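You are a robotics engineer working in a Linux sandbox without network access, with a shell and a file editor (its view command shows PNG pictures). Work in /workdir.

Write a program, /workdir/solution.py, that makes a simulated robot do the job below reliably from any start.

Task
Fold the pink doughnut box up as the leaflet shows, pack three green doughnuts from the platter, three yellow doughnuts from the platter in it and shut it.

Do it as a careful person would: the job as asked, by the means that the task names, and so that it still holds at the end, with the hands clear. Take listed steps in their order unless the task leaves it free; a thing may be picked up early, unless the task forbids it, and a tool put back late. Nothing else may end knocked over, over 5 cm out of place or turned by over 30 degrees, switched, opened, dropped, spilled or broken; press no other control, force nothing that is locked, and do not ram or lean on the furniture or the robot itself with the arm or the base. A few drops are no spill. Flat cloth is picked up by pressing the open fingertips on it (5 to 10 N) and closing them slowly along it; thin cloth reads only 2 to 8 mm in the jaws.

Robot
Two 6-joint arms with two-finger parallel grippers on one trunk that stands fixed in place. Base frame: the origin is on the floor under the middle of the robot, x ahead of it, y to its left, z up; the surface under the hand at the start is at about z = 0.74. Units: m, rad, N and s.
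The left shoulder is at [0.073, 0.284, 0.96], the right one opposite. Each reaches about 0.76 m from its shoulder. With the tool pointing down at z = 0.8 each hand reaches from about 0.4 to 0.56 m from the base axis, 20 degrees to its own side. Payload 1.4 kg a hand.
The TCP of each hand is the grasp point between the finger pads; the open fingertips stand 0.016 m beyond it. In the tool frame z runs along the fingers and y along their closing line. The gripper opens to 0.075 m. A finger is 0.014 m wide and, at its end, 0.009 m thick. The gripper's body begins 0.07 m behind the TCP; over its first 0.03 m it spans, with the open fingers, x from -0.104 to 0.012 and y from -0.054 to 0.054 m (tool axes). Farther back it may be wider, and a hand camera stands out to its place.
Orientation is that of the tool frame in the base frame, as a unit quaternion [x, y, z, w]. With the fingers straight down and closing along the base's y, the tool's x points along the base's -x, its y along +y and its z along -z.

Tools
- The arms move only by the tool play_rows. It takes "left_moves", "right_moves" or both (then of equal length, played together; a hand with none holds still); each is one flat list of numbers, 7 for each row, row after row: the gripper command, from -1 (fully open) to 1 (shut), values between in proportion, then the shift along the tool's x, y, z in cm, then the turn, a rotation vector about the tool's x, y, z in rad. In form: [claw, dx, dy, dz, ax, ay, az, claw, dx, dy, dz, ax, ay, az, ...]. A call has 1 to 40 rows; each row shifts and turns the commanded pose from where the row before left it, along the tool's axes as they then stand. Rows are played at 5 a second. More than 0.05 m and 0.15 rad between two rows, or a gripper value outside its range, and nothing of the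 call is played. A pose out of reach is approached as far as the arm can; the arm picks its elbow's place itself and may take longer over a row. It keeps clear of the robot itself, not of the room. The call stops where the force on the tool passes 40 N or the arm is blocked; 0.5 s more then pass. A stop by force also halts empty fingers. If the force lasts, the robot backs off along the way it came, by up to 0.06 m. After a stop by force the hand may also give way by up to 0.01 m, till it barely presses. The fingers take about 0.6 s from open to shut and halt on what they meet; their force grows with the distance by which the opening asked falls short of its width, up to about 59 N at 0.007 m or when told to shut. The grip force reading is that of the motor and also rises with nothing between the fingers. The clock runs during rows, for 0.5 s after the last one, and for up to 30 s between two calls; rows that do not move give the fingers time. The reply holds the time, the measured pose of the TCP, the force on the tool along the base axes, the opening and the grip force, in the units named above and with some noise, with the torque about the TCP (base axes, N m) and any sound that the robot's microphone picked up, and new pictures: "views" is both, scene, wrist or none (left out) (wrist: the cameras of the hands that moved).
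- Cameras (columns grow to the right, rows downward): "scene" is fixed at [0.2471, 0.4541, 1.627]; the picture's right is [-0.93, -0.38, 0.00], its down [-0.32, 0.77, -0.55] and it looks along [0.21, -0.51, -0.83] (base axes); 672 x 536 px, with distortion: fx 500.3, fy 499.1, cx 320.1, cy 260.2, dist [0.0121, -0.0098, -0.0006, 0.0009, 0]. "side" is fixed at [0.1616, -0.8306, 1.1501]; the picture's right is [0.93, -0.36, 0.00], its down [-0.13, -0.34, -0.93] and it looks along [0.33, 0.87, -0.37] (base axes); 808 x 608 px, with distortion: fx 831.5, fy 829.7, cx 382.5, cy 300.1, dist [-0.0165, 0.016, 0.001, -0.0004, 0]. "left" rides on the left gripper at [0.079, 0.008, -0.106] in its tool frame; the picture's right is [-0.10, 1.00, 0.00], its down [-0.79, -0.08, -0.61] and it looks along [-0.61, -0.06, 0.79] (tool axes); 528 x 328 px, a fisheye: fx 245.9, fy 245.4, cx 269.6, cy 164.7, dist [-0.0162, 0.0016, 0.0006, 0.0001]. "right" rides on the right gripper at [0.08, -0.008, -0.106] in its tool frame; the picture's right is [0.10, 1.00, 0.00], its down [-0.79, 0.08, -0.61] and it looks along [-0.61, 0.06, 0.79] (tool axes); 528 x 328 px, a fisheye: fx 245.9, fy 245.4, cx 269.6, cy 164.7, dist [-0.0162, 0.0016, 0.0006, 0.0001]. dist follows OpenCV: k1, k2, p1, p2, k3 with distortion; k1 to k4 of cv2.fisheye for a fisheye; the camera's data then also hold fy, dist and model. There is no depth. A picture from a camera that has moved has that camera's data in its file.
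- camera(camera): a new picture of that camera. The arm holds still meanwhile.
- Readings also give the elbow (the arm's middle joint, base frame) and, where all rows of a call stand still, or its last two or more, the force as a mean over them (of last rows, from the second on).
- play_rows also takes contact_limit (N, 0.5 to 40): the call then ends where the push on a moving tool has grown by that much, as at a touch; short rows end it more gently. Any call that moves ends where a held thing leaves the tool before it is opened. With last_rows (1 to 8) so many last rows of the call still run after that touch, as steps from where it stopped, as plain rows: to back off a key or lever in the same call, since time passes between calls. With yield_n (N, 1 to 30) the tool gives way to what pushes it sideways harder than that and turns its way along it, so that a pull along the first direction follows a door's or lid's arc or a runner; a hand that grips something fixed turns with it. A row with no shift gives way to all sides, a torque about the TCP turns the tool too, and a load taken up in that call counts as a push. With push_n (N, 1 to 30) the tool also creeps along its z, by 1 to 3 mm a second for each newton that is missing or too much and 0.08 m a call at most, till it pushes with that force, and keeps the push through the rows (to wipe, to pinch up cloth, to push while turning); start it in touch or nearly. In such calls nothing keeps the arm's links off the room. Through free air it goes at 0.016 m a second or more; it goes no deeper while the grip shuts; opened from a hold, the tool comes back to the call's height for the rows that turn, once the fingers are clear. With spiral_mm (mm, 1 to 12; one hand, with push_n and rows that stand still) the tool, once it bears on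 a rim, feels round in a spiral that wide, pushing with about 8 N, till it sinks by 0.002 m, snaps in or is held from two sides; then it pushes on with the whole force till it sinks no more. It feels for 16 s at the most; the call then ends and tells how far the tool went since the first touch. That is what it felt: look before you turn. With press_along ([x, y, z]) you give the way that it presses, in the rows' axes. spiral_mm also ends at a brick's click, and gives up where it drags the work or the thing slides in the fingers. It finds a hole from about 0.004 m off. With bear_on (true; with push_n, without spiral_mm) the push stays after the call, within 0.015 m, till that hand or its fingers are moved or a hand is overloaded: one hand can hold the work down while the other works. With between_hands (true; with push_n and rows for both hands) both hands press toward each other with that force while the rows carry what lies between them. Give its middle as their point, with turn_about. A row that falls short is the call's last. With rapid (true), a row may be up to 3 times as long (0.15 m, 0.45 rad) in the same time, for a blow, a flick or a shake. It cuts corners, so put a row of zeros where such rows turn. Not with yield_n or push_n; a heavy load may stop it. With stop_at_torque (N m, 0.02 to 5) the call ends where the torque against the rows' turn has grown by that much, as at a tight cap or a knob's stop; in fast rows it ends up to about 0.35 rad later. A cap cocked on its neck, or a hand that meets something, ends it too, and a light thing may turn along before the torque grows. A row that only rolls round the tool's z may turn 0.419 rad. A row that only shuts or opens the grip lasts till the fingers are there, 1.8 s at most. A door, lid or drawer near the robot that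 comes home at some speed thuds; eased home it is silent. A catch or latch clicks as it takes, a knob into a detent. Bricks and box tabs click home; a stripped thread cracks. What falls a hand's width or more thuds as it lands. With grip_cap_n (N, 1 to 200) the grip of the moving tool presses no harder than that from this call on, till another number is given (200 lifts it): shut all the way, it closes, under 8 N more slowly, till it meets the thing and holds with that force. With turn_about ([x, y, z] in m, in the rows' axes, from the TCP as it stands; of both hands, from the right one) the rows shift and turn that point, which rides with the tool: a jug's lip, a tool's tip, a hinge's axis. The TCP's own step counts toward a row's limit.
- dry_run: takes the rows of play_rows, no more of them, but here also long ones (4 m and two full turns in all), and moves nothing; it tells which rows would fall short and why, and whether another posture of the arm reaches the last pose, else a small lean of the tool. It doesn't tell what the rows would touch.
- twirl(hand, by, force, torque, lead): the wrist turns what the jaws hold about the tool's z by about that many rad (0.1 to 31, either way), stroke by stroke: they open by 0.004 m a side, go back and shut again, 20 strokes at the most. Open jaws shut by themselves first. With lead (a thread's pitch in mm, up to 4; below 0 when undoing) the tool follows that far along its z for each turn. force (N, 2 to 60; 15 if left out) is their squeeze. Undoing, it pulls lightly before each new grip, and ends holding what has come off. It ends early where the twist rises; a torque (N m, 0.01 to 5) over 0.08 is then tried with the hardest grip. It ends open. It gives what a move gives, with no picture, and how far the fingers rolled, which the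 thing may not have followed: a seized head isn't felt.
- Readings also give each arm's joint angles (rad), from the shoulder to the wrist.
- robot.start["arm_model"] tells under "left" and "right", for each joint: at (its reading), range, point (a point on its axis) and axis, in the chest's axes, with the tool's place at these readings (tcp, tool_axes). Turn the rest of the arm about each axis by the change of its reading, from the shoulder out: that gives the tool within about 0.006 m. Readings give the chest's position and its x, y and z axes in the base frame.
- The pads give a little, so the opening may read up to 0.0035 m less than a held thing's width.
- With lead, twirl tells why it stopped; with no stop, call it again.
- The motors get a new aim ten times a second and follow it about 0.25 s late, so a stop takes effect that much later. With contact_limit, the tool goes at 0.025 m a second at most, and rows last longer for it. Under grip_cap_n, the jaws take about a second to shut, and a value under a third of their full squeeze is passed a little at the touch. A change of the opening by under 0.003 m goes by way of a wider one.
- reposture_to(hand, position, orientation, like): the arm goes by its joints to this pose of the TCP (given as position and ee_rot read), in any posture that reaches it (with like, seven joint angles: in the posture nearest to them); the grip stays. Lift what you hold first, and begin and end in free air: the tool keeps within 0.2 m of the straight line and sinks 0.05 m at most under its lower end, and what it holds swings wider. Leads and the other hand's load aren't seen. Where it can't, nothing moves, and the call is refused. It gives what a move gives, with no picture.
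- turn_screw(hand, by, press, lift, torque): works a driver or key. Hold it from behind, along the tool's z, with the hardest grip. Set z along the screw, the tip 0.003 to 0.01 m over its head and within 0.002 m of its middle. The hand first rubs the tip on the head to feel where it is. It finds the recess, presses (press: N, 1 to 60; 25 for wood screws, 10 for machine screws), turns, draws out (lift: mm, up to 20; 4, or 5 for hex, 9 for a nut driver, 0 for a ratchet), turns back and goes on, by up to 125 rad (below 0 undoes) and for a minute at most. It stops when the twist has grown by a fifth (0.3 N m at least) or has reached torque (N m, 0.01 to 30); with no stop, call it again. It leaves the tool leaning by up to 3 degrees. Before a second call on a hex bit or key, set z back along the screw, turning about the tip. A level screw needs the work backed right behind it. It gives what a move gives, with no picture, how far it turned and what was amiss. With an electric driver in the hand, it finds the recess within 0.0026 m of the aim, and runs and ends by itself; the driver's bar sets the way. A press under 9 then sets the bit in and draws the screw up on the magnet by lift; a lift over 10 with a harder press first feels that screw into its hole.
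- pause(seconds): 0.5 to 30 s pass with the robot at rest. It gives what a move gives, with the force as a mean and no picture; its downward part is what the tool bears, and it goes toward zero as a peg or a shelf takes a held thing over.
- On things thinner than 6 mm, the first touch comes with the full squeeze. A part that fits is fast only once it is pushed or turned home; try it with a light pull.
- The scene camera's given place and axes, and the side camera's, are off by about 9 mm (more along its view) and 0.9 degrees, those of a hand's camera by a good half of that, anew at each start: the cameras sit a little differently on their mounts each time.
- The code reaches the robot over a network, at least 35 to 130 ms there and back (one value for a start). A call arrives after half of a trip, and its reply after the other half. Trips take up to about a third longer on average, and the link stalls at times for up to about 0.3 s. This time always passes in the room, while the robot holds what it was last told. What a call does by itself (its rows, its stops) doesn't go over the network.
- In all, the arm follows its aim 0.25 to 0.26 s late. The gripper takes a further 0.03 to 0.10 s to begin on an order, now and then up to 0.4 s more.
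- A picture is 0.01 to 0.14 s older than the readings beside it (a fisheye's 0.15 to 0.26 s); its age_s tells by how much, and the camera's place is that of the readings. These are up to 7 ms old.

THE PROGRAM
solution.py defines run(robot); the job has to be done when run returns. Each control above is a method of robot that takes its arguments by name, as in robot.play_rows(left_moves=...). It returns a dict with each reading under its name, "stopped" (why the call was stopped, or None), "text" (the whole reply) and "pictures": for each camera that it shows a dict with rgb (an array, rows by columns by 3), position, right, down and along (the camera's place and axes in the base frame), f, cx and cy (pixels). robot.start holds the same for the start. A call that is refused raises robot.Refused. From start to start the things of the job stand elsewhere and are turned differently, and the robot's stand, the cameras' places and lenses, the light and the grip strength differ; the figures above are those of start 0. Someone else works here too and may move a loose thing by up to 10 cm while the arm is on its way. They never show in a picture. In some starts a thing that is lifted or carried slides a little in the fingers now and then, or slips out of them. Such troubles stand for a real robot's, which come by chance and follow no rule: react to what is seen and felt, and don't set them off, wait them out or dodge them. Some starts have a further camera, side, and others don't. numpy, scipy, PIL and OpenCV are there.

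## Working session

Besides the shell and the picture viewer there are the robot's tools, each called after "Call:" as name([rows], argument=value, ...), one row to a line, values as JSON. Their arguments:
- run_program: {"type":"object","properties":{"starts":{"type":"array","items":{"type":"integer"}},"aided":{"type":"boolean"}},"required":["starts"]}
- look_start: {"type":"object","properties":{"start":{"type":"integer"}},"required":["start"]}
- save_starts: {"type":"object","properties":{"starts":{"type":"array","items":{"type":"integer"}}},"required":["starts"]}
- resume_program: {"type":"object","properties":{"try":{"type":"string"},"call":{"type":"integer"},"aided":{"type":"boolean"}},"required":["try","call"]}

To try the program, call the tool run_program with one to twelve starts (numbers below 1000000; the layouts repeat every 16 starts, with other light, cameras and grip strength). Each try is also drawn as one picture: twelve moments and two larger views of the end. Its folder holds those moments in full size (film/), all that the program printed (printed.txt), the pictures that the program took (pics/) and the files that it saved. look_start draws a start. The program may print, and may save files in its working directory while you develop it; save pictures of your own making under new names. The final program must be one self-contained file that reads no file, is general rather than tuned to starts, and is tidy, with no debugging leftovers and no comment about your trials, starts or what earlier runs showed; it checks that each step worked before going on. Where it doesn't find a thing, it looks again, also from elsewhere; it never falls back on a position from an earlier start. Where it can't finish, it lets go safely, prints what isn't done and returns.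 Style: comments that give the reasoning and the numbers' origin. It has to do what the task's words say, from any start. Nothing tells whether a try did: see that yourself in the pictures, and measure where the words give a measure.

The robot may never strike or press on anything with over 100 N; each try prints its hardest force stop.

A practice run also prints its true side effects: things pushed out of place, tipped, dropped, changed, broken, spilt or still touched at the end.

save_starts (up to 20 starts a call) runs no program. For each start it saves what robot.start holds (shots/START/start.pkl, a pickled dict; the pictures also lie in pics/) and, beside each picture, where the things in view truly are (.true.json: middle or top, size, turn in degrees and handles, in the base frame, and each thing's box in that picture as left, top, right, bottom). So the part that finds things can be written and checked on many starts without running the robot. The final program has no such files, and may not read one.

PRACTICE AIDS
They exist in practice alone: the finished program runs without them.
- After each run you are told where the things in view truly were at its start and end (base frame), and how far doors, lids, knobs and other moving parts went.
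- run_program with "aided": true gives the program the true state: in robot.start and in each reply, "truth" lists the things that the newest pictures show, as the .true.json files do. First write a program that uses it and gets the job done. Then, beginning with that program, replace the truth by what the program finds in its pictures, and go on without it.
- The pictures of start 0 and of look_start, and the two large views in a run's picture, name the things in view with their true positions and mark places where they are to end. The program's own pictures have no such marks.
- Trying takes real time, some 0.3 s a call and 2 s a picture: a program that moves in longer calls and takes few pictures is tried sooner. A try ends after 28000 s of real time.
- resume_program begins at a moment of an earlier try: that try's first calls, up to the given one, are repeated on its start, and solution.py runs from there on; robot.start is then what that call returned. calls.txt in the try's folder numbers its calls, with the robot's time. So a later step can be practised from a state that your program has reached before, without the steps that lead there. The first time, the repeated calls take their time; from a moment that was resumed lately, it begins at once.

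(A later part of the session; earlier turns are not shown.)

Call:
run_program(starts=[128,143,152,157,142,148,135,153,138,156], aided=true)

```text
start 128: the program ran to its end; ended at 1179 s after 288 calls; force stops 1, the hardest at 40 N; side effects: box yellow was dropped, not set down; picture: runs/086_start128/film.png
truly, at the start (base frame, m): pink doughnut box middle [0.498, 0.026, 0.741], turned -1.0 degrees; green doughnut middle [0.426, -0.252, 0.755], turned 73.0 degrees; pink doughnut box inside top [0.498, 0.027, 0.743], turned -1.0 degrees; green doughnut middle [0.478, -0.349, 0.755], turned -74.0 degrees; green doughnut middle [0.576, -0.296, 0.755], turned -3.0 degrees; yellow doughnut middle [0.553, -0.371, 0.755], turned 68.0 degrees; yellow doughnut middle [0.501, -0.274, 0.755], turned -145.0 degrees; yellow doughnut middle [0.404, -0.326, 0.755], turned 144.0 degrees; pink doughnut box left side middle [0.364, 0.027, 0.741], turned to 0.0 degrees (shut 90.0, open 0.0); pink doughnut box left front ear middle [0.363, -0.08, 0.741], turned to -0.0 degrees (shut 90.0, open 0.0); pink doughnut box left back ear middle [0.365, 0.133, 0.741], turned to 0.0 degrees (shut 90.0, open 0.0); platter middle [0.49, -0.311, 0.746], turned -107.0 degrees; pink doughnut box front wall middle [0.497, -0.081, 0.741], turned to -0.0 degrees (shut 90.0, open 0.0); pink doughnut box wall top middle [0.496, -0.108, 0.741], turned to -0.0 degrees (shut 90.0, open 0.0); pink doughnut box inner wall middle [0.496, -0.136, 0.741], turned to -0.0 degrees (shut 90.0, open 0.0); pink doughnut box back wall middle [0.499, 0.132, 0.741], turned to -0.0 degrees (shut 90.0, open 0.0)
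truly, at the end (base frame, m): pink doughnut box middle [0.327, 0.062, 0.741], turned -58.0 degrees; green doughnut middle [0.398, 0.012, 0.754], turned 58.0 degrees; pink doughnut box inside top [0.329, 0.063, 0.743], turned -58.0 degrees; green doughnut middle [0.31, 0.023, 0.754], turned -1.0 degrees; green doughnut middle [0.426, -0.251, 0.755], turned 73.0 degrees; yellow doughnut middle [0.314, 0.112, 0.754], turned 74.0 degrees; yellow doughnut middle [0.343, -0.022, 0.754], turned -83.0 degrees; yellow doughnut middle [0.404, -0.326, 0.755], turned 144.0 degrees; pink doughnut box wall top middle [0.26, 0.021, 0.791], turned to 79.8 degrees (shut 90.0, open 0.0); pink doughnut box inner wall middle [0.263, 0.023, 0.768], turned to 99.2 degrees (shut 90.0, open 0.0); pink doughnut box front wall middle [0.257, 0.019, 0.766], turned to 89.5 degrees (shut 90.0, open 0.0); pink doughnut box left side middle [0.27, 0.156, 0.766], turned to 88.6 degrees (shut 90.0, open 0.0); pink doughnut box left back ear middle [0.353, 0.175, 0.767], turned to 84.0 degrees (shut 90.0, open 0.0); pink doughnut box left front ear middle [0.218, 0.09, 0.767], turned to 89.9 degrees (shut 90.0, open 0.0); pink doughnut box back wall middle [0.414, 0.115, 0.756], turned to 36.5 degrees (shut 90.0, open 0.0); pink doughnut box lid middle [0.481, 0.157, 0.819], turned to 2.7 degrees (shut 90.0, open 0.0)
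truly, parts that move: pink doughnut box left side turns from 90 (shut) to 0 (open) degrees: 0 at the start, 0 to 148.7 on the way, 88.6 at the end; pink doughnut box left front ear turns from 90 (shut) to 0 (open) degrees: -0 at the start, -29.6 to 145.6 on the way, 89.9 at the end; pink doughnut box left back ear turns from 90 (shut) to 0 (open) degrees: 0 at the start, -30.1 to 144 on the way, 84 at the end; pink doughnut box front wall turns from 90 (shut) to 0 (open) degrees: -0 at the start, -0.1 to 90.9 on the way, 89.5 at the end; pink doughnut box wall top turns from 90 (shut) to 0 (open) degrees: -0 at the start, -0 to 98.4 on the way, 79.8 at the end; pink doughnut box inner wall turns from 90 (shut) to 0 (open) degrees: -0 at the start, -0 to 109.5 on the way, 99.2 at the end; pink doughnut box back wall turns from 90 (shut) to 0 (open) degrees: -0 at the start, -1.6 to 41.9 on the way, 36.5 at the end; pink doughnut box left lid wing turns from 90 (shut) to 0 (open) degrees: 0 at the start, 0 to 148.4 on the way, 87.6 at the end
FAILED 8 Failed('the box could not be made out')

start 143: the program ran to its end; ended at 1065 s after 272 calls; force stops 0; side effects: none; picture: runs/086_start143/film.png
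truly, at the start (base frame, m): pink doughnut box middle [0.499, 0.125, 0.741], turned -4.0 degrees; green doughnut middle [0.407, -0.294, 0.755], turned 163.0 degrees; pink doughnut box inside top [0.5, 0.127, 0.743], turned -4.0 degrees; green doughnut middle [0.452, -0.144, 0.755], turned 88.0 degrees; green doughnut middle [0.504, -0.241, 0.755], turned 16.0 degrees; yellow doughnut middle [0.482, -0.316, 0.755], turned -125.0 degrees; yellow doughnut middle [0.43, -0.219, 0.755], turned -55.0 degrees; yellow doughnut middle [0.527, -0.166, 0.755], turned 158.0 degrees; pink doughnut box left front ear middle [0.359, 0.027, 0.741], turned to -0.0 degrees (shut 90.0, open 0.0); pink doughnut box left side middle [0.366, 0.135, 0.741], turned to 0.0 degrees (shut 90.0, open 0.0); platter middle [0.467, -0.23, 0.746], turned -17.0 degrees; pink doughnut box left back ear middle [0.374, 0.24, 0.741], turned to 0.0 degrees (shut 90.0, open 0.0); pink doughnut box front wall middle [0.492, 0.019, 0.741], turned to -0.0 degrees (shut 90.0, open 0.0); pink doughnut box wall top middle [0.49, -0.009, 0.741], turned to -0.0 degrees (shut 90.0, open 0.0); pink doughnut box inner wall middle [0.488, -0.036, 0.741], turned to -0.0 degrees (shut 90.0, open 0.0); pink doughnut box back wall middle [0.507, 0.231, 0.741], turned to -0.0 degrees (shut 90.0, open 0.0)
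truly, at the end (base frame, m): pink doughnut box middle [0.378, 0.133, 0.741], turned -4.0 degrees; green doughnut middle [0.317, 0.164, 0.754], turned 18.0 degrees; pink doughnut box inside top [0.378, 0.134, 0.743], turned -4.0 degrees; green doughnut middle [0.302, 0.105, 0.754], turned -162.0 degrees; green doughnut middle [0.374, 0.102, 0.754], turned -166.0 degrees; yellow doughnut middle [0.441, 0.164, 0.754], turned -174.0 degrees; yellow doughnut middle [0.441, 0.101, 0.754], turned -69.0 degrees; yellow doughnut middle [0.381, 0.166, 0.754], turned -69.0 degrees; platter middle [0.467, -0.23, 0.746], turned -17.0 degrees; pink doughnut box left back ear middle [0.302, 0.216, 0.766], turned to 89.9 degrees (shut 90.0, open 0.0); pink doughnut box back wall middle [0.384, 0.214, 0.766], turned to 90.4 degrees (shut 90.0, open 0.0); purple t-shirt middle [0.475, -0.573, 0.77]; washing basket middle [0.47, -0.565, 0.762], turned -90.0 degrees; pink doughnut box left lid wing middle [0.273, 0.142, 0.768], turned to 87.8 degrees (shut 90.0, open 0.0); pink doughnut box right back ear middle [0.465, 0.205, 0.766], turned to 89.9 degrees (shut 90.0, open 0.0); pink doughnut box left side middle [0.269, 0.14, 0.766], turned to 89.5 degrees (shut 90.0, open 0.0)
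truly, parts that move: pink doughnut box left front ear turns from 90 (shut) to 0 (open) degrees: -0 at the start, -34 to 143.6 on the way, 89.6 at the end; pink doughnut box left side turns from 90 (shut) to 0 (open) degrees: 0 at the start, 0 to 149.6 on the way, 89.5 at the end; pink doughnut box left back ear turns from 90 (shut) to 0 (open) degrees: 0 at the start, -34.5 to 144.4 on the way, 89.9 at the end; pink doughnut box front wall turns from 90 (shut) to 0 (open) degrees: -0 at the start, -0 to 90.7 on the way, 89.5 at the end; pink doughnut box wall top turns from 90 (shut) to 0 (open) degrees: -0 at the start, -0 to 97.9 on the way, 79.7 at the end; pink doughnut box inner wall turns from 90 (shut) to 0 (open) degrees: -0 at the start, -0 to 110.8 on the way, 99.3 at the end; pink doughnut box back wall turns from 90 (shut) to 0 (open) degrees: -0 at the start, -1.5 to 90.5 on the way, 90.4 at the end; pink doughnut box left lid wing turns from 90 (shut) to 0 (open) degrees: 0 at the start, 0 to 144.3 on the way, 87.8 at the end
ALL DONE

start 152: the program ran to its end; ended at 1257 s after 336 calls; force stops 2, the hardest at 40 N; side effects: none; picture: runs/086_start152/film.png
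truly, at the start (base frame, m): pink doughnut box middle [0.456, 0.35, 0.741], turned 4.0 degrees; green doughnut middle [0.322, 0.01, 0.755], turned 119.0 degrees; pink doughnut box inside top [0.456, 0.351, 0.743], turned 4.0 degrees; green doughnut middle [0.362, -0.141, 0.755], turned -165.0 degrees; green doughnut middle [0.417, -0.046, 0.755], turned 48.0 degrees; yellow doughnut middle [0.437, -0.121, 0.755], turned -94.0 degrees; yellow doughnut middle [0.397, 0.03, 0.755], turned -170.0 degrees; yellow doughnut middle [0.342, -0.066, 0.755], turned -23.0 degrees; pink doughnut box left front ear middle [0.329, 0.234, 0.741], turned to -0.0 degrees (shut 90.0, open 0.0); pink doughnut box left side middle [0.323, 0.341, 0.741], turned to 0.0 degrees (shut 90.0, open 0.0); pink doughnut box front wall middle [0.463, 0.243, 0.741], turned to -0.0 degrees (shut 90.0, open 0.0); pink doughnut box wall top middle [0.464, 0.216, 0.741], turned to -0.0 degrees (shut 90.0, open 0.0); pink doughnut box inner wall middle [0.466, 0.188, 0.741], turned to -0.0 degrees (shut 90.0, open 0.0); purple t-shirt middle [0.425, -0.423, 0.77]; washing basket middle [0.42, -0.415, 0.762], turned -90.0 degrees; pink doughnut box left back ear middle [0.316, 0.447, 0.741], turned to 0.0 degrees (shut 90.0, open 0.0)
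truly, at the end (base frame, m): pink doughnut box middle [0.384, 0.187, 0.741], turned -1.0 degrees; green doughnut middle [0.445, 0.158, 0.754], turned 179.0 degrees; pink doughnut box inside top [0.384, 0.188, 0.743], turned -1.0 degrees; green doughnut middle [0.314, 0.155, 0.754], turned 129.0 degrees; green doughnut middle [0.383, 0.154, 0.754], turned 74.0 degrees; yellow doughnut middle [0.445, 0.226, 0.754], turned -35.0 degrees; yellow doughnut middle [0.325, 0.219, 0.754], turned 160.0 degrees; yellow doughnut middle [0.388, 0.22, 0.754], turned -39.0 degrees; purple t-shirt middle [0.425, -0.423, 0.77]; washing basket middle [0.42, -0.415, 0.762], turned -90.0 degrees; pink doughnut box left back ear middle [0.304, 0.267, 0.766], turned to 89.4 degrees (shut 90.0, open 0.0); pink doughnut box back wall middle [0.386, 0.269, 0.766], turned to 87.3 degrees (shut 90.0, open 0.0); pink doughnut box left lid wing middle [0.279, 0.192, 0.773], turned to 87.8 degrees (shut 90.0, open 0.0); pink doughnut box lid middle [0.384, 0.194, 0.792], turned to 91.8 degrees (shut 90.0, open 0.0); pink doughnut box right back ear middle [0.467, 0.263, 0.766], turned to 89.4 degrees (shut 90.0, open 0.0); pink doughnut box left side middle [0.275, 0.189, 0.766], turned to 89.5 degrees (shut 90.0, open 0.0)
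truly, parts that move: pink doughnut box left front ear turns from 90 (shut) to 0 (open) degrees: -0 at the start, -30.8 to 142.7 on the way, 89.6 at the end; pink doughnut box left side turns from 90 (shut) to 0 (open) degrees: 0 at the start, 0 to 148.8 on the way, 89.5 at the end; pink doughnut box front wall turns from 90 (shut) to 0 (open) degrees: -0 at the start, -0 to 90.8 on the way, 89.5 at the end; pink doughnut box wall top turns from 90 (shut) to 0 (open) degrees: -0 at the start, -0 to 97.6 on the way, 81.8 at the end; pink doughnut box inner wall turns from 90 (shut) to 0 (open) degrees: -0 at the start, -0 to 100.4 on the way, 97.2 at the end; pink doughnut box left back ear turns from 90 (shut) to 0 (open) degrees: 0 at the start, -31.4 to 143.2 on the way, 89.4 at the end; pink doughnut box right front ear turns from 90 (shut) to 0 (open) degrees: -0 at the start, -41.7 to 138.3 on the way, 89.6 at the end; pink doughnut box right side turns from 90 (shut) to 0 (open) degrees: 0 at the start, 0 to 151.5 on the way, 88.7 at the end
ALL DONE

start 157: the program ran to its end; ended at 1059 s after 273 calls; force stops 0; side effects: none; picture: runs/086_start157/film.png
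truly, at the start (base frame, m): pink doughnut box middle [0.398, 0.18, 0.741], turned 34.0 degrees; green doughnut middle [0.357, -0.176, 0.755], turned -53.0 degrees; pink doughnut box inside top [0.397, 0.182, 0.743], turned 34.0 degrees; green doughnut middle [0.274, -0.103, 0.755], turned 94.0 degrees; green doughnut middle [0.43, -0.093, 0.755], turned 18.0 degrees; yellow doughnut middle [0.352, -0.098, 0.755], turned -124.0 degrees; yellow doughnut middle [0.435, -0.171, 0.755], turned 89.0 degrees; yellow doughnut middle [0.279, -0.181, 0.755], turned 165.0 degrees; platter middle [0.355, -0.137, 0.746], turned -86.0 degrees; pink doughnut box left side middle [0.287, 0.106, 0.741], turned to 0.0 degrees (shut 90.0, open 0.0); pink doughnut box left back ear middle [0.228, 0.194, 0.741], turned to 0.0 degrees (shut 90.0, open 0.0); pink doughnut box left front ear middle [0.347, 0.017, 0.741], turned to -0.0 degrees (shut 90.0, open 0.0); pink doughnut box back wall middle [0.338, 0.268, 0.741], turned to -0.0 degrees (shut 90.0, open 0.0); pink doughnut box front wall middle [0.457, 0.092, 0.741], turned to -0.0 degrees (shut 90.0, open 0.0); pink doughnut box wall top middle [0.473, 0.069, 0.741], turned to -0.0 degrees (shut 90.0, open 0.0); pink doughnut box left lid wing middle [0.178, 0.286, 0.741], turned to 0.0 degrees (shut 90.0, open 0.0)
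truly, at the end (base frame, m): pink doughnut box middle [0.382, 0.14, 0.741], turned 1.0 degrees; green doughnut middle [0.442, 0.178, 0.754], turned 8.0 degrees; pink doughnut box inside top [0.382, 0.142, 0.743], turned 1.0 degrees; green doughnut middle [0.32, 0.17, 0.754], turned -41.0 degrees; green doughnut middle [0.378, 0.181, 0.754], turned -19.0 degrees; yellow doughnut middle [0.446, 0.12, 0.754], turned 103.0 degrees; yellow doughnut middle [0.318, 0.107, 0.754], turned -95.0 degrees; yellow doughnut middle [0.385, 0.113, 0.754], turned 45.0 degrees; purple t-shirt middle [0.375, -0.523, 0.77]; washing basket middle [0.37, -0.515, 0.762], turned -90.0 degrees; platter middle [0.352, -0.137, 0.746], turned -87.0 degrees; pink doughnut box left back ear middle [0.298, 0.217, 0.766], turned to 89.4 degrees (shut 90.0, open 0.0); pink doughnut box back wall middle [0.38, 0.223, 0.766], turned to 87.3 degrees (shut 90.0, open 0.0); pink doughnut box right back ear middle [0.462, 0.22, 0.766], turned to 89.4 degrees (shut 90.0, open 0.0); pink doughnut box lid middle [0.381, 0.147, 0.792], turned to 91.9 degrees (shut 90.0, open 0.0); pink doughnut box left lid wing middle [0.276, 0.142, 0.773], turned to 87.9 degrees (shut 90.0, open 0.0)
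truly, parts that move: pink doughnut box left side turns from 90 (shut) to 0 (open) degrees: 0 at the start, 0 to 149.5 on the way, 89.2 at the end; pink doughnut box left back ear turns from 90 (shut) to 0 (open) degrees: 0 at the start, -34.3 to 144.7 on the way, 89.4 at the end; pink doughnut box left front ear turns from 90 (shut) to 0 (open) degrees: -0 at the start, -33.8 to 144.3 on the way, 89.6 at the end; pink doughnut box back wall turns from 90 (shut) to 0 (open) degrees: -0 at the start, -1.5 to 90.5 on the way, 87.3 at the end; pink doughnut box front wall turns from 90 (shut) to 0 (open) degrees: -0 at the start, -0 to 90.7 on the way, 89.5 at the end; pink doughnut box wall top turns from 90 (shut) to 0 (open) degrees: -0 at the start, -0 to 97.5 on the way, 81 at the end; pink doughnut box left lid wing turns from 90 (shut) to 0 (open) degrees: 0 at the start, 0 to 148.8 on the way, 87.9 at the end; pink doughnut box lid turns from 90 (shut) to 0 (open) degrees: -0 at the start, -0.1 to 92 on the way, 91.9 at the end
ALL DONE

start 142: the program ran to its end; ended at 1132 s after 304 calls; force stops 2, the hardest at 40 N; side effects: none; picture: runs/086_start142/film.png
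truly, at the start (base frame, m): pink doughnut box middle [0.449, 0.244, 0.741], turned -5.0 degrees; green doughnut middle [0.445, -0.131, 0.755], turned -69.0 degrees; pink doughnut box inside top [0.449, 0.245, 0.743], turned -5.0 degrees; green doughnut middle [0.385, -0.039, 0.755], turned 78.0 degrees; green doughnut middle [0.537, -0.07, 0.755], turned 2.0 degrees; yellow doughnut middle [0.522, -0.147, 0.755], turned 73.0 degrees; yellow doughnut middle [0.369, -0.115, 0.755], turned 149.0 degrees; yellow doughnut middle [0.461, -0.054, 0.755], turned -140.0 degrees; purple t-shirt middle [0.425, -0.473, 0.77]; pink doughnut box left front ear middle [0.307, 0.148, 0.741], turned to -0.0 degrees (shut 90.0, open 0.0); washing basket middle [0.42, -0.465, 0.762], turned -90.0 degrees; pink doughnut box left side middle [0.316, 0.255, 0.741], turned to 0.0 degrees (shut 90.0, open 0.0); pink doughnut box wall top middle [0.437, 0.11, 0.741], turned to -0.0 degrees (shut 90.0, open 0.0); pink doughnut box front wall middle [0.44, 0.138, 0.741], turned to -0.0 degrees (shut 90.0, open 0.0); pink doughnut box inner wall middle [0.435, 0.083, 0.741], turned to -0.0 degrees (shut 90.0, open 0.0); pink doughnut box left back ear middle [0.326, 0.361, 0.741], turned to 0.0 degrees (shut 90.0, open 0.0)
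truly, at the end (base frame, m): pink doughnut box middle [0.379, 0.134, 0.741], turned -1.0 degrees; green doughnut middle [0.439, 0.169, 0.754], turned 30.0 degrees; pink doughnut box inside top [0.379, 0.136, 0.743], turned -1.0 degrees; green doughnut middle [0.313, 0.103, 0.754], turned -84.0 degrees; green doughnut middle [0.376, 0.167, 0.754], turned -27.0 degrees; yellow doughnut middle [0.32, 0.167, 0.754], turned 58.0 degrees; yellow doughnut middle [0.438, 0.106, 0.754], turned -34.0 degrees; yellow doughnut middle [0.38, 0.107, 0.754], turned 60.0 degrees; purple t-shirt middle [0.425, -0.473, 0.77]; washing basket middle [0.42, -0.465, 0.762], turned -90.0 degrees; pink doughnut box left back ear middle [0.299, 0.214, 0.766], turned to 89.6 degrees (shut 90.0, open 0.0); pink doughnut box back wall middle [0.38, 0.215, 0.766], turned to 90.0 degrees (shut 90.0, open 0.0); platter middle [0.453, -0.093, 0.746], turned -102.0 degrees; pink doughnut box left lid wing middle [0.274, 0.138, 0.768], turned to 87.9 degrees (shut 90.0, open 0.0); pink doughnut box left side middle [0.27, 0.136, 0.766], turned to 89.6 degrees (shut 90.0, open 0.0); pink doughnut box lid middle [0.379, 0.139, 0.787], turned to 92.4 degrees (shut 90.0, open 0.0)
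truly, parts that move: pink doughnut box left front ear turns from 90 (shut) to 0 (open) degrees: -0 at the start, -34 to 144.7 on the way, 89.6 at the end; pink doughnut box left side turns from 90 (shut) to 0 (open) degrees: 0 at the start, 0 to 149.5 on the way, 89.6 at the end; pink doughnut box wall top turns from 90 (shut) to 0 (open) degrees: -0 at the start, -0 to 97.6 on the way, 79.7 at the end; pink doughnut box front wall turns from 90 (shut) to 0 (open) degrees: -0 at the start, -0 to 90.7 on the way, 89.5 at the end; pink doughnut box inner wall turns from 90 (shut) to 0 (open) degrees: -0 at the start, -0 to 110.1 on the way, 99.4 at the end; pink doughnut box left back ear turns from 90 (shut) to 0 (open) degrees: 0 at the start, -34.5 to 144.9 on the way, 89.6 at the end; pink doughnut box left lid wing turns from 90 (shut) to 0 (open) degrees: 0 at the start, 0 to 144 on the way, 87.9 at the end; pink doughnut box back wall turns from 90 (shut) to 0 (open) degrees: -0 at the start, -1.5 to 90.5 on the way, 90 at the end
ALL DONE

start 148: the program ran to its end; ended at 1147 s after 299 calls; force stops 1, the hardest at 40 N; side effects: none; picture: runs/086_start148/film.png
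truly, at the start (base frame, m): pink doughnut box middle [0.452, 0.09, 0.741], turned 17.0 degrees; green doughnut middle [0.57, -0.253, 0.755], turned -11.0 degrees; pink doughnut box inside top [0.451, 0.092, 0.743], turned 17.0 degrees; green doughnut middle [0.429, -0.187, 0.755], turned 65.0 degrees; green doughnut middle [0.466, -0.291, 0.755], turned -82.0 degrees; yellow doughnut middle [0.499, -0.22, 0.755], turned -153.0 degrees; yellow doughnut middle [0.396, -0.258, 0.755], turned 136.0 degrees; yellow doughnut middle [0.537, -0.324, 0.755], turned 60.0 degrees; pink doughnut box left side middle [0.324, 0.052, 0.741], turned to 0.0 degrees (shut 90.0, open 0.0); pink doughnut box left back ear middle [0.294, 0.153, 0.741], turned to 0.0 degrees (shut 90.0, open 0.0); purple t-shirt middle [0.425, -0.573, 0.77]; washing basket middle [0.42, -0.565, 0.762], turned -90.0 degrees; pink doughnut box left front ear middle [0.355, -0.051, 0.741], turned to -0.0 degrees (shut 90.0, open 0.0); pink doughnut box left lid wing middle [0.273, 0.256, 0.741], turned to 0.0 degrees (shut 90.0, open 0.0); pink doughnut box back wall middle [0.421, 0.192, 0.741], turned to -0.0 degrees (shut 90.0, open 0.0); pink doughnut box front wall middle [0.482, -0.012, 0.741], turned to -0.0 degrees (shut 90.0, open 0.0)
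truly, at the end (base frame, m): pink doughnut box middle [0.381, 0.13, 0.741], turned 0.0 degrees; green doughnut middle [0.44, 0.166, 0.754], turned 170.0 degrees; pink doughnut box inside top [0.381, 0.132, 0.743], turned 0.0 degrees; green doughnut middle [0.316, 0.167, 0.754], turned -16.0 degrees; green doughnut middle [0.377, 0.164, 0.754], turned -172.0 degrees; yellow doughnut middle [0.445, 0.104, 0.754], turned 119.0 degrees; yellow doughnut middle [0.315, 0.096, 0.754], turned 98.0 degrees; yellow doughnut middle [0.39, 0.1, 0.754], turned 89.0 degrees; platter middle [0.483, -0.256, 0.746], turned -115.0 degrees; purple t-shirt middle [0.425, -0.573, 0.77]; pink doughnut box left back ear middle [0.299, 0.208, 0.766], turned to 89.4 degrees (shut 90.0, open 0.0); washing basket middle [0.42, -0.565, 0.762], turned -90.0 degrees; pink doughnut box back wall middle [0.381, 0.213, 0.766], turned to 87.3 degrees (shut 90.0, open 0.0); pink doughnut box right back ear middle [0.463, 0.209, 0.766], turned to 89.4 degrees (shut 90.0, open 0.0); pink doughnut box lid middle [0.381, 0.137, 0.792], turned to 91.7 degrees (shut 90.0, open 0.0); pink doughnut box left lid wing middle [0.276, 0.133, 0.773], turned to 87.9 degrees (shut 90.0, open 0.0)
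truly, parts that move: pink doughnut box left side turns from 90 (shut) to 0 (open) degrees: 0 at the start, 0 to 148.7 on the way, 88.9 at the end; pink doughnut box left back ear turns from 90 (shut) to 0 (open) degrees: 0 at the start, -30.7 to 144.1 on the way, 89.4 at the end; pink doughnut box left front ear turns from 90 (shut) to 0 (open) degrees: -0 at the start, -30.2 to 144.3 on the way, 89.6 at the end; pink doughnut box left lid wing turns from 90 (shut) to 0 (open) degrees: 0 at the start, 0 to 148.3 on the way, 87.9 at the end; pink doughnut box back wall turns from 90 (shut) to 0 (open) degrees: -0 at the start, -1.6 to 90.5 on the way, 87.3 at the end; pink doughnut box front wall turns from 90 (shut) to 0 (open) degrees: -0 at the start, -0 to 90.8 on the way, 89.5 at the end; pink doughnut box lid flap turns from 90 (shut) to 0 (open) degrees: 0 at the start, 0 to 128.8 on the way, 87.8 at the end; pink doughnut box lid turns from 90 (shut) to 0 (open) degrees: 0 at the start, -0.1 to 92 on the way, 91.7 at the end
ALL DONE

start 135: the program ran to its end; ended at 1148 s after 307 calls; force stops 2, the hardest at 40 N; side effects: none; picture: runs/086_start135/film.png
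truly, at the start (base frame, m): pink doughnut box middle [0.395, 0.204, 0.741], turned 2.0 degrees; green doughnut middle [0.479, -0.09, 0.755], turned 1.0 degrees; pink doughnut box inside top [0.395, 0.206, 0.743], turned 2.0 degrees; green doughnut middle [0.385, -0.148, 0.755], turned -70.0 degrees; green doughnut middle [0.327, -0.054, 0.755], turned 77.0 degrees; yellow doughnut middle [0.309, -0.13, 0.755], turned 148.0 degrees; yellow doughnut middle [0.461, -0.166, 0.755], turned 72.0 degrees; yellow doughnut middle [0.403, -0.072, 0.755], turned -141.0 degrees; pink doughnut box left front ear middle [0.265, 0.093, 0.741], turned to -0.0 degrees (shut 90.0, open 0.0); pink doughnut box front wall middle [0.398, 0.098, 0.741], turned to -0.0 degrees (shut 90.0, open 0.0); pink doughnut box wall top middle [0.399, 0.07, 0.741], turned to -0.0 degrees (shut 90.0, open 0.0); pink doughnut box left side middle [0.262, 0.2, 0.741], turned to 0.0 degrees (shut 90.0, open 0.0); pink doughnut box inner wall middle [0.4, 0.042, 0.741], turned to -0.0 degrees (shut 90.0, open 0.0); platter middle [0.394, -0.11, 0.746], turned -103.0 degrees; pink doughnut box left back ear middle [0.259, 0.306, 0.741], turned to 0.0 degrees (shut 90.0, open 0.0); pink doughnut box back wall middle [0.393, 0.31, 0.741], turned to -0.0 degrees (shut 90.0, open 0.0)
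truly, at the end (base frame, m): pink doughnut box middle [0.371, 0.118, 0.741], turned -5.0 degrees; green doughnut middle [0.433, 0.15, 0.754], turned 91.0 degrees; pink doughnut box inside top [0.371, 0.12, 0.743], turned -5.0 degrees; green doughnut middle [0.299, 0.087, 0.754], turned 71.0 degrees; green doughnut middle [0.369, 0.141, 0.754], turned 150.0 degrees; yellow doughnut middle [0.317, 0.158, 0.754], turned 70.0 degrees; yellow doughnut middle [0.428, 0.087, 0.754], turned -114.0 degrees; yellow doughnut middle [0.365, 0.084, 0.754], turned -89.0 degrees; purple t-shirt middle [0.375, -0.473, 0.77]; washing basket middle [0.37, -0.465, 0.762], turned -90.0 degrees; pink doughnut box left back ear middle [0.296, 0.203, 0.766], turned to 89.4 degrees (shut 90.0, open 0.0); pink doughnut box back wall middle [0.378, 0.2, 0.766], turned to 87.3 degrees (shut 90.0, open 0.0); platter middle [0.394, -0.11, 0.746], turned -103.0 degrees; pink doughnut box right back ear middle [0.459, 0.189, 0.766], turned to 89.4 degrees (shut 90.0, open 0.0); pink doughnut box left lid wing middle [0.266, 0.13, 0.774], turned to 87.8 degrees (shut 90.0, open 0.0); pink doughnut box lid middle [0.372, 0.125, 0.792], turned to 91.3 degrees (shut 90.0, open 0.0)
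truly, parts that move: pink doughnut box left front ear turns from 90 (shut) to 0 (open) degrees: -0 at the start, -30.2 to 139 on the way, 89.6 at the end; pink doughnut box front wall turns from 90 (shut) to 0 (open) degrees: -0 at the start, -0 to 91.7 on the way, 89.5 at the end; pink doughnut box wall top turns from 90 (shut) to 0 (open) degrees: -0 at the start, -0 to 97 on the way, 80.7 at the end; pink doughnut box left side turns from 90 (shut) to 0 (open) degrees: 0 at the start, 0 to 148.7 on the way, 88.7 at the end; pink doughnut box inner wall turns from 90 (shut) to 0 (open) degrees: -0 at the start, -0 to 109.2 on the way, 98.3 at the end; pink doughnut box left back ear turns from 90 (shut) to 0 (open) degrees: 0 at the start, -30.8 to 145 on the way, 89.4 at the end; pink doughnut box back wall turns from 90 (shut) to 0 (open) degrees: -0 at the start, -1.6 to 90.5 on the way, 87.3 at the end; pink doughnut box left lid wing turns from 90 (shut) to 0 (open) degrees: 0 at the start, 0 to 143.9 on the way, 87.8 at the end
ALL DONE

start 153: the program ran to its end; ended at 1050 s after 271 calls; force stops 1, the hardest at 40 N; side effects: none; picture: runs/086_start153/film.png
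truly, at the start (base frame, m): pink doughnut box middle [0.399, 0.183, 0.741], turned 3.0 degrees; green doughnut middle [0.341, -0.255, 0.755], turned -73.0 degrees; pink doughnut box inside top [0.399, 0.184, 0.743], turned 3.0 degrees; green doughnut middle [0.288, -0.158, 0.755], turned 74.0 degrees; green doughnut middle [0.437, -0.201, 0.755], turned -2.0 degrees; yellow doughnut middle [0.266, -0.233, 0.755], turned 145.0 degrees; yellow doughnut middle [0.416, -0.276, 0.755], turned 69.0 degrees; yellow doughnut middle [0.363, -0.18, 0.755], turned -144.0 degrees; platter middle [0.352, -0.217, 0.746], turned -106.0 degrees; pink doughnut box left front ear middle [0.27, 0.069, 0.741], turned to -0.0 degrees (shut 90.0, open 0.0); pink doughnut box front wall middle [0.404, 0.076, 0.741], turned to -0.0 degrees (shut 90.0, open 0.0); pink doughnut box wall top middle [0.405, 0.049, 0.741], turned to -0.0 degrees (shut 90.0, open 0.0); pink doughnut box inner wall middle [0.406, 0.021, 0.741], turned to -0.0 degrees (shut 90.0, open 0.0); pink doughnut box left side middle [0.265, 0.176, 0.741], turned to 0.0 degrees (shut 90.0, open 0.0); pink doughnut box left back ear middle [0.26, 0.282, 0.741], turned to 0.0 degrees (shut 90.0, open 0.0); pink doughnut box right front ear middle [0.537, 0.081, 0.741], turned to -0.0 degrees (shut 90.0, open 0.0)
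truly, at the end (base frame, m): pink doughnut box middle [0.395, 0.137, 0.741], turned 3.0 degrees; green doughnut middle [0.336, 0.166, 0.754], turned 1.0 degrees; pink doughnut box inside top [0.395, 0.139, 0.743], turned 3.0 degrees; green doughnut middle [0.336, 0.106, 0.754], turned -57.0 degrees; green doughnut middle [0.393, 0.174, 0.754], turned 146.0 degrees; yellow doughnut middle [0.45, 0.178, 0.754], turned -34.0 degrees; yellow doughnut middle [0.398, 0.113, 0.754], turned 71.0 degrees; platter middle [0.353, -0.217, 0.746], turned -106.0 degrees; purple t-shirt middle [0.375, -0.523, 0.77]; washing basket middle [0.37, -0.515, 0.762], turned -90.0 degrees; pink doughnut box left back ear middle [0.309, 0.211, 0.766], turned to 89.4 degrees (shut 90.0, open 0.0); pink doughnut box back wall middle [0.39, 0.22, 0.766], turned to 87.3 degrees (shut 90.0, open 0.0); pink doughnut box right back ear middle [0.472, 0.22, 0.766], turned to 89.4 degrees (shut 90.0, open 0.0); pink doughnut box left lid wing middle [0.29, 0.135, 0.773], turned to 87.8 degrees (shut 90.0, open 0.0); pink doughnut box lid middle [0.394, 0.144, 0.791], turned to 91.9 degrees (shut 90.0, open 0.0); pink doughnut box left side middle [0.286, 0.131, 0.766], turned to 89.5 degrees (shut 90.0, open 0.0)
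truly, parts that move: pink doughnut box left front ear turns from 90 (shut) to 0 (open) degrees: -0 at the start, -34.1 to 142.5 on the way, 89.6 at the end; pink doughnut box front wall turns from 90 (shut) to 0 (open) degrees: -0 at the start, -0 to 90.9 on the way, 89.5 at the end; pink doughnut box wall top turns from 90 (shut) to 0 (open) degrees: -0 at the start, -0 to 97.6 on the way, 82.2 at the end; pink doughnut box inner wall turns from 90 (shut) to 0 (open) degrees: -0 at the start, -0 to 108.8 on the way, 96.8 at the end; pink doughnut box left side turns from 90 (shut) to 0 (open) degrees: 0 at the start, 0 to 149.6 on the way, 89.5 at the end; pink doughnut box left back ear turns from 90 (shut) to 0 (open) degrees: 0 at the start, -34.6 to 145.6 on the way, 89.4 at the end; pink doughnut box right front ear turns from 90 (shut) to 0 (open) degrees: -0 at the start, -40.2 to 138.1 on the way, 89.6 at the end; pink doughnut box left lid wing turns from 90 (shut) to 0 (open) degrees: 0 at the start, 0 to 147.9 on the way, 87.8 at the end
ALL DONE

start 138: the program ran to its end; ended at 1125 s after 298 calls; force stops 1, the hardest at 40 N; side effects: none; picture: runs/086_start138/film.png
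truly, at the start (base frame, m): pink doughnut box middle [0.44, 0.125, 0.741], turned 3.0 degrees; green doughnut middle [0.447, -0.273, 0.755], turned -73.0 degrees; pink doughnut box inside top [0.44, 0.127, 0.743], turned 3.0 degrees; green doughnut middle [0.393, -0.176, 0.755], turned 74.0 degrees; green doughnut middle [0.543, -0.218, 0.755], turned -2.0 degrees; yellow doughnut middle [0.372, -0.252, 0.755], turned 145.0 degrees; yellow doughnut middle [0.468, -0.197, 0.755], turned -144.0 degrees; yellow doughnut middle [0.522, -0.294, 0.755], turned 69.0 degrees; pink doughnut box left front ear middle [0.313, 0.01, 0.741], turned to -0.0 degrees (shut 90.0, open 0.0); pink doughnut box left side middle [0.307, 0.118, 0.741], turned to 0.0 degrees (shut 90.0, open 0.0); purple t-shirt middle [0.425, -0.573, 0.77]; washing basket middle [0.42, -0.565, 0.762], turned -90.0 degrees; pink doughnut box front wall middle [0.447, 0.019, 0.741], turned to -0.0 degrees (shut 90.0, open 0.0); pink doughnut box wall top middle [0.448, -0.009, 0.741], turned to -0.0 degrees (shut 90.0, open 0.0); pink doughnut box inner wall middle [0.45, -0.036, 0.741], turned to -0.0 degrees (shut 90.0, open 0.0); pink doughnut box left back ear middle [0.301, 0.223, 0.741], turned to 0.0 degrees (shut 90.0, open 0.0)
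truly, at the end (base frame, m): pink doughnut box middle [0.379, 0.136, 0.741], turned 1.0 degrees; green doughnut middle [0.437, 0.17, 0.754], turned 165.0 degrees; pink doughnut box inside top [0.379, 0.138, 0.743], turned 1.0 degrees; green doughnut middle [0.318, 0.169, 0.754], turned 89.0 degrees; green doughnut middle [0.379, 0.176, 0.754], turned -82.0 degrees; yellow doughnut middle [0.444, 0.109, 0.754], turned 84.0 degrees; yellow doughnut middle [0.316, 0.098, 0.754], turned 94.0 degrees; yellow doughnut middle [0.388, 0.107, 0.754], turned 86.0 degrees; platter middle [0.458, -0.235, 0.746], turned -106.0 degrees; pink doughnut box left back ear middle [0.296, 0.213, 0.766], turned to 89.7 degrees (shut 90.0, open 0.0); purple t-shirt middle [0.425, -0.573, 0.77]; washing basket middle [0.42, -0.565, 0.762], turned -90.0 degrees; pink doughnut box back wall middle [0.378, 0.217, 0.766], turned to 90.2 degrees (shut 90.0, open 0.0); pink doughnut box right back ear middle [0.46, 0.215, 0.766], turned to 89.7 degrees (shut 90.0, open 0.0); pink doughnut box left lid wing middle [0.274, 0.137, 0.769], turned to 87.8 degrees (shut 90.0, open 0.0); pink doughnut box lid middle [0.379, 0.141, 0.787], turned to 92.1 degrees (shut 90.0, open 0.0)
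truly, parts that move: pink doughnut box left front ear turns from 90 (shut) to 0 (open) degrees: -0 at the start, -29.3 to 141.7 on the way, 89.6 at the end; pink doughnut box left side turns from 90 (shut) to 0 (open) degrees: 0 at the start, 0 to 148.5 on the way, 88.9 at the end; pink doughnut box front wall turns from 90 (shut) to 0 (open) degrees: -0 at the start, -0 to 91.3 on the way, 89.5 at the end; pink doughnut box wall top turns from 90 (shut) to 0 (open) degrees: -0 at the start, -0 to 96.8 on the way, 80.8 at the end; pink doughnut box inner wall turns from 90 (shut) to 0 (open) degrees: -0 at the start, -0 to 109.4 on the way, 98.2 at the end; pink doughnut box left back ear turns from 90 (shut) to 0 (open) degrees: 0 at the start, -29.8 to 144.8 on the way, 89.7 at the end; pink doughnut box left lid wing turns from 90 (shut) to 0 (open) degrees: 0 at the start, 0 to 143.2 on the way, 87.8 at the end; pink doughnut box lid turns from 90 (shut) to 0 (open) degrees: 0 at the start, -0.1 to 92.1 on the way, 92.1 at the end
ALL DONE

start 156: the program ran to its end; ended at 1079 s after 281 calls; force stops 2, the hardest at 40 N; side effects: none; picture: runs/086_start156/film.png
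truly, at the start (base frame, m): pink doughnut box middle [0.399, 0.234, 0.741], turned -7.0 degrees; green doughnut middle [0.421, -0.053, 0.755], turned 114.0 degrees; pink doughnut box inside top [0.399, 0.236, 0.743], turned -7.0 degrees; green doughnut middle [0.448, -0.207, 0.755], turned -170.0 degrees; green doughnut middle [0.511, -0.116, 0.755], turned 43.0 degrees; yellow doughnut middle [0.525, -0.193, 0.755], turned -99.0 degrees; yellow doughnut middle [0.435, -0.13, 0.755], turned -28.0 degrees; yellow doughnut middle [0.498, -0.04, 0.755], turned -175.0 degrees; purple t-shirt middle [0.375, -0.473, 0.77]; pink doughnut box left front ear middle [0.254, 0.143, 0.741], turned to -0.0 degrees (shut 90.0, open 0.0); washing basket middle [0.37, -0.465, 0.762], turned -90.0 degrees; pink doughnut box front wall middle [0.386, 0.129, 0.741], turned to -0.0 degrees (shut 90.0, open 0.0); pink doughnut box wall top middle [0.383, 0.101, 0.741], turned to -0.0 degrees (shut 90.0, open 0.0); pink doughnut box inner wall middle [0.38, 0.074, 0.741], turned to -0.0 degrees (shut 90.0, open 0.0); pink doughnut box left side middle [0.266, 0.25, 0.741], turned to 0.0 degrees (shut 90.0, open 0.0); pink doughnut box right front ear middle [0.519, 0.112, 0.741], turned to -0.0 degrees (shut 90.0, open 0.0)
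truly, at the end (base frame, m): pink doughnut box middle [0.381, 0.133, 0.741], turned -5.0 degrees; green doughnut middle [0.33, 0.175, 0.754], turned 47.0 degrees; pink doughnut box inside top [0.381, 0.134, 0.743], turned -5.0 degrees; green doughnut middle [0.316, 0.11, 0.754], turned 99.0 degrees; green doughnut middle [0.386, 0.107, 0.754], turned -170.0 degrees; yellow doughnut middle [0.446, 0.159, 0.754], turned -118.0 degrees; yellow doughnut middle [0.448, 0.103, 0.754], turned -95.0 degrees; yellow doughnut middle [0.392, 0.169, 0.754], turned 13.0 degrees; purple t-shirt middle [0.375, -0.473, 0.77]; washing basket middle [0.37, -0.465, 0.762], turned -90.0 degrees; pink doughnut box left back ear middle [0.307, 0.218, 0.766], turned to 89.4 degrees (shut 90.0, open 0.0); pink doughnut box back wall middle [0.389, 0.215, 0.766], turned to 87.3 degrees (shut 90.0, open 0.0); pink doughnut box left lid wing middle [0.277, 0.146, 0.773], turned to 87.8 degrees (shut 90.0, open 0.0); platter middle [0.473, -0.123, 0.746], turned 10.0 degrees; pink doughnut box left side middle [0.272, 0.143, 0.766], turned to 89.5 degrees (shut 90.0, open 0.0); pink doughnut box right back ear middle [0.47, 0.203, 0.766], turned to 89.4 degrees (shut 90.0, open 0.0)
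truly, parts that move: pink doughnut box left front ear turns from 90 (shut) to 0 (open) degrees: -0 at the start, -33.6 to 141.8 on the way, 89.6 at the end; pink doughnut box front wall turns from 90 (shut) to 0 (open) degrees: -0 at the start, -0 to 91 on the way, 89.5 at the end; pink doughnut box wall top turns from 90 (shut) to 0 (open) degrees: -0 at the start, -0 to 97.6 on the way, 79.8 at the end; pink doughnut box inner wall turns from 90 (shut) to 0 (open) degrees: -0 at the start, -0 to 110 on the way, 99.3 at the end; pink doughnut box left side turns from 90 (shut) to 0 (open) degrees: 0 at the start, 0 to 149.4 on the way, 89.5 at the end; pink doughnut box right front ear turns from 90 (shut) to 0 (open) degrees: -0 at the start, -41.8 to 138.3 on the way, 89.6 at the end; pink doughnut box left back ear turns from 90 (shut) to 0 (open) degrees: 0 at the start, -34 to 145.2 on the way, 89.4 at the end; pink doughnut box back wall turns from 90 (shut) to 0 (open) degrees: -0 at the start, -1.5 to 90.5 on the way, 87.3 at the end
ALL DONE
```

```bash
cd /workdir; ls; wc -l src/*.py; ls runs | tail -12
```

```text
__pycache__
build.sh
dev
exp
pics
runs
shots
solution.py
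src
start0
view
  109 src/a_geom.py
  122 src/b_box.py
  279 src/c_view.py
  184 src/d_arm.py
   49 src/e_room.py
  247 src/f_rig.py
  227 src/g_flap.py
  330 src/h_tray.py
  157 src/i_pack.py
  160 src/j_job.py
   17 src/z_run.py
 1881 total
085_start126
085_start127
086_start128
086_start135
086_start138
086_start142
086_start143
086_start148
086_start152
086_start153
086_start156
086_start157
```

```bash
cd /workdir; sed -n '/DONE 7/,$p' runs/086_start128/log.txt | cut -c1-260 | head -150
```

```text
DONE 7 fold_back call 235 t985 cpu204
    nuts 237 6 in true
    nuts 246 6 in g[68,42] true g[61,35,14]
  235 pack_one  at[369,145,-12] fbe=85
    nuts 247 6 in g[68,42] true g[61,35,14]
    nuts 256 6 in g[64,39] y[-59,36] true g[60,35,14] y[-61,28,14]
  246 pack_one  at[379,143,2]
    nuts 257 6 in g[64,39] y[-59,36] true g[60,35,14] y[-61,28,14]
    look 262 0.61 off[3,6,5]
    nuts 266 6 in g[68,39] y[70,-23] y[-58,32] true g[61,35,14] y[-62,30,14] y[62,-26,14]
  256 pack_one  at[377,148,-25] bw=40
    nuts 267 6 in g[68,39] y[70,-23] y[-58,32] true g[61,35,14] y[-62,30,14] y[62,-26,14]
    look 272 0.49 off[-7,5,-29]
    look 274 0.59 off[-1,6,-18]
    nuts 278 7 in g[-89,-27] y[-2,-23] g[68,39] y[70,-23] true g[58,37,14] g[-78,-30,14] y[-80,31,14] y[8,-26,14]
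  266 pack_one  at[383,146,-13]
    nuts 279 7 in g[45,44] y[-4,-21] g[-89,-27] y[70,-23] true g[58,37,14] g[-78,-30,14] y[-80,31,14] y[8,-26,14]
    look 284 0.00 off[83,55,1291]
  TXT 285 heard: thud
    look 285 0.07 off[51,69,915]
    look 286 0.04 off[47,78,1051] bw43/36
    look 287 0.08 off[51,70,900]
    look 288 0.11 off[50,67,840]
  278 pack_one  Failed at[383,146,-13] ns=89 bw=38 nbe=84 lid=3
FAILED 8 packing the doughnuts Failed('the box could not be made out') 
```

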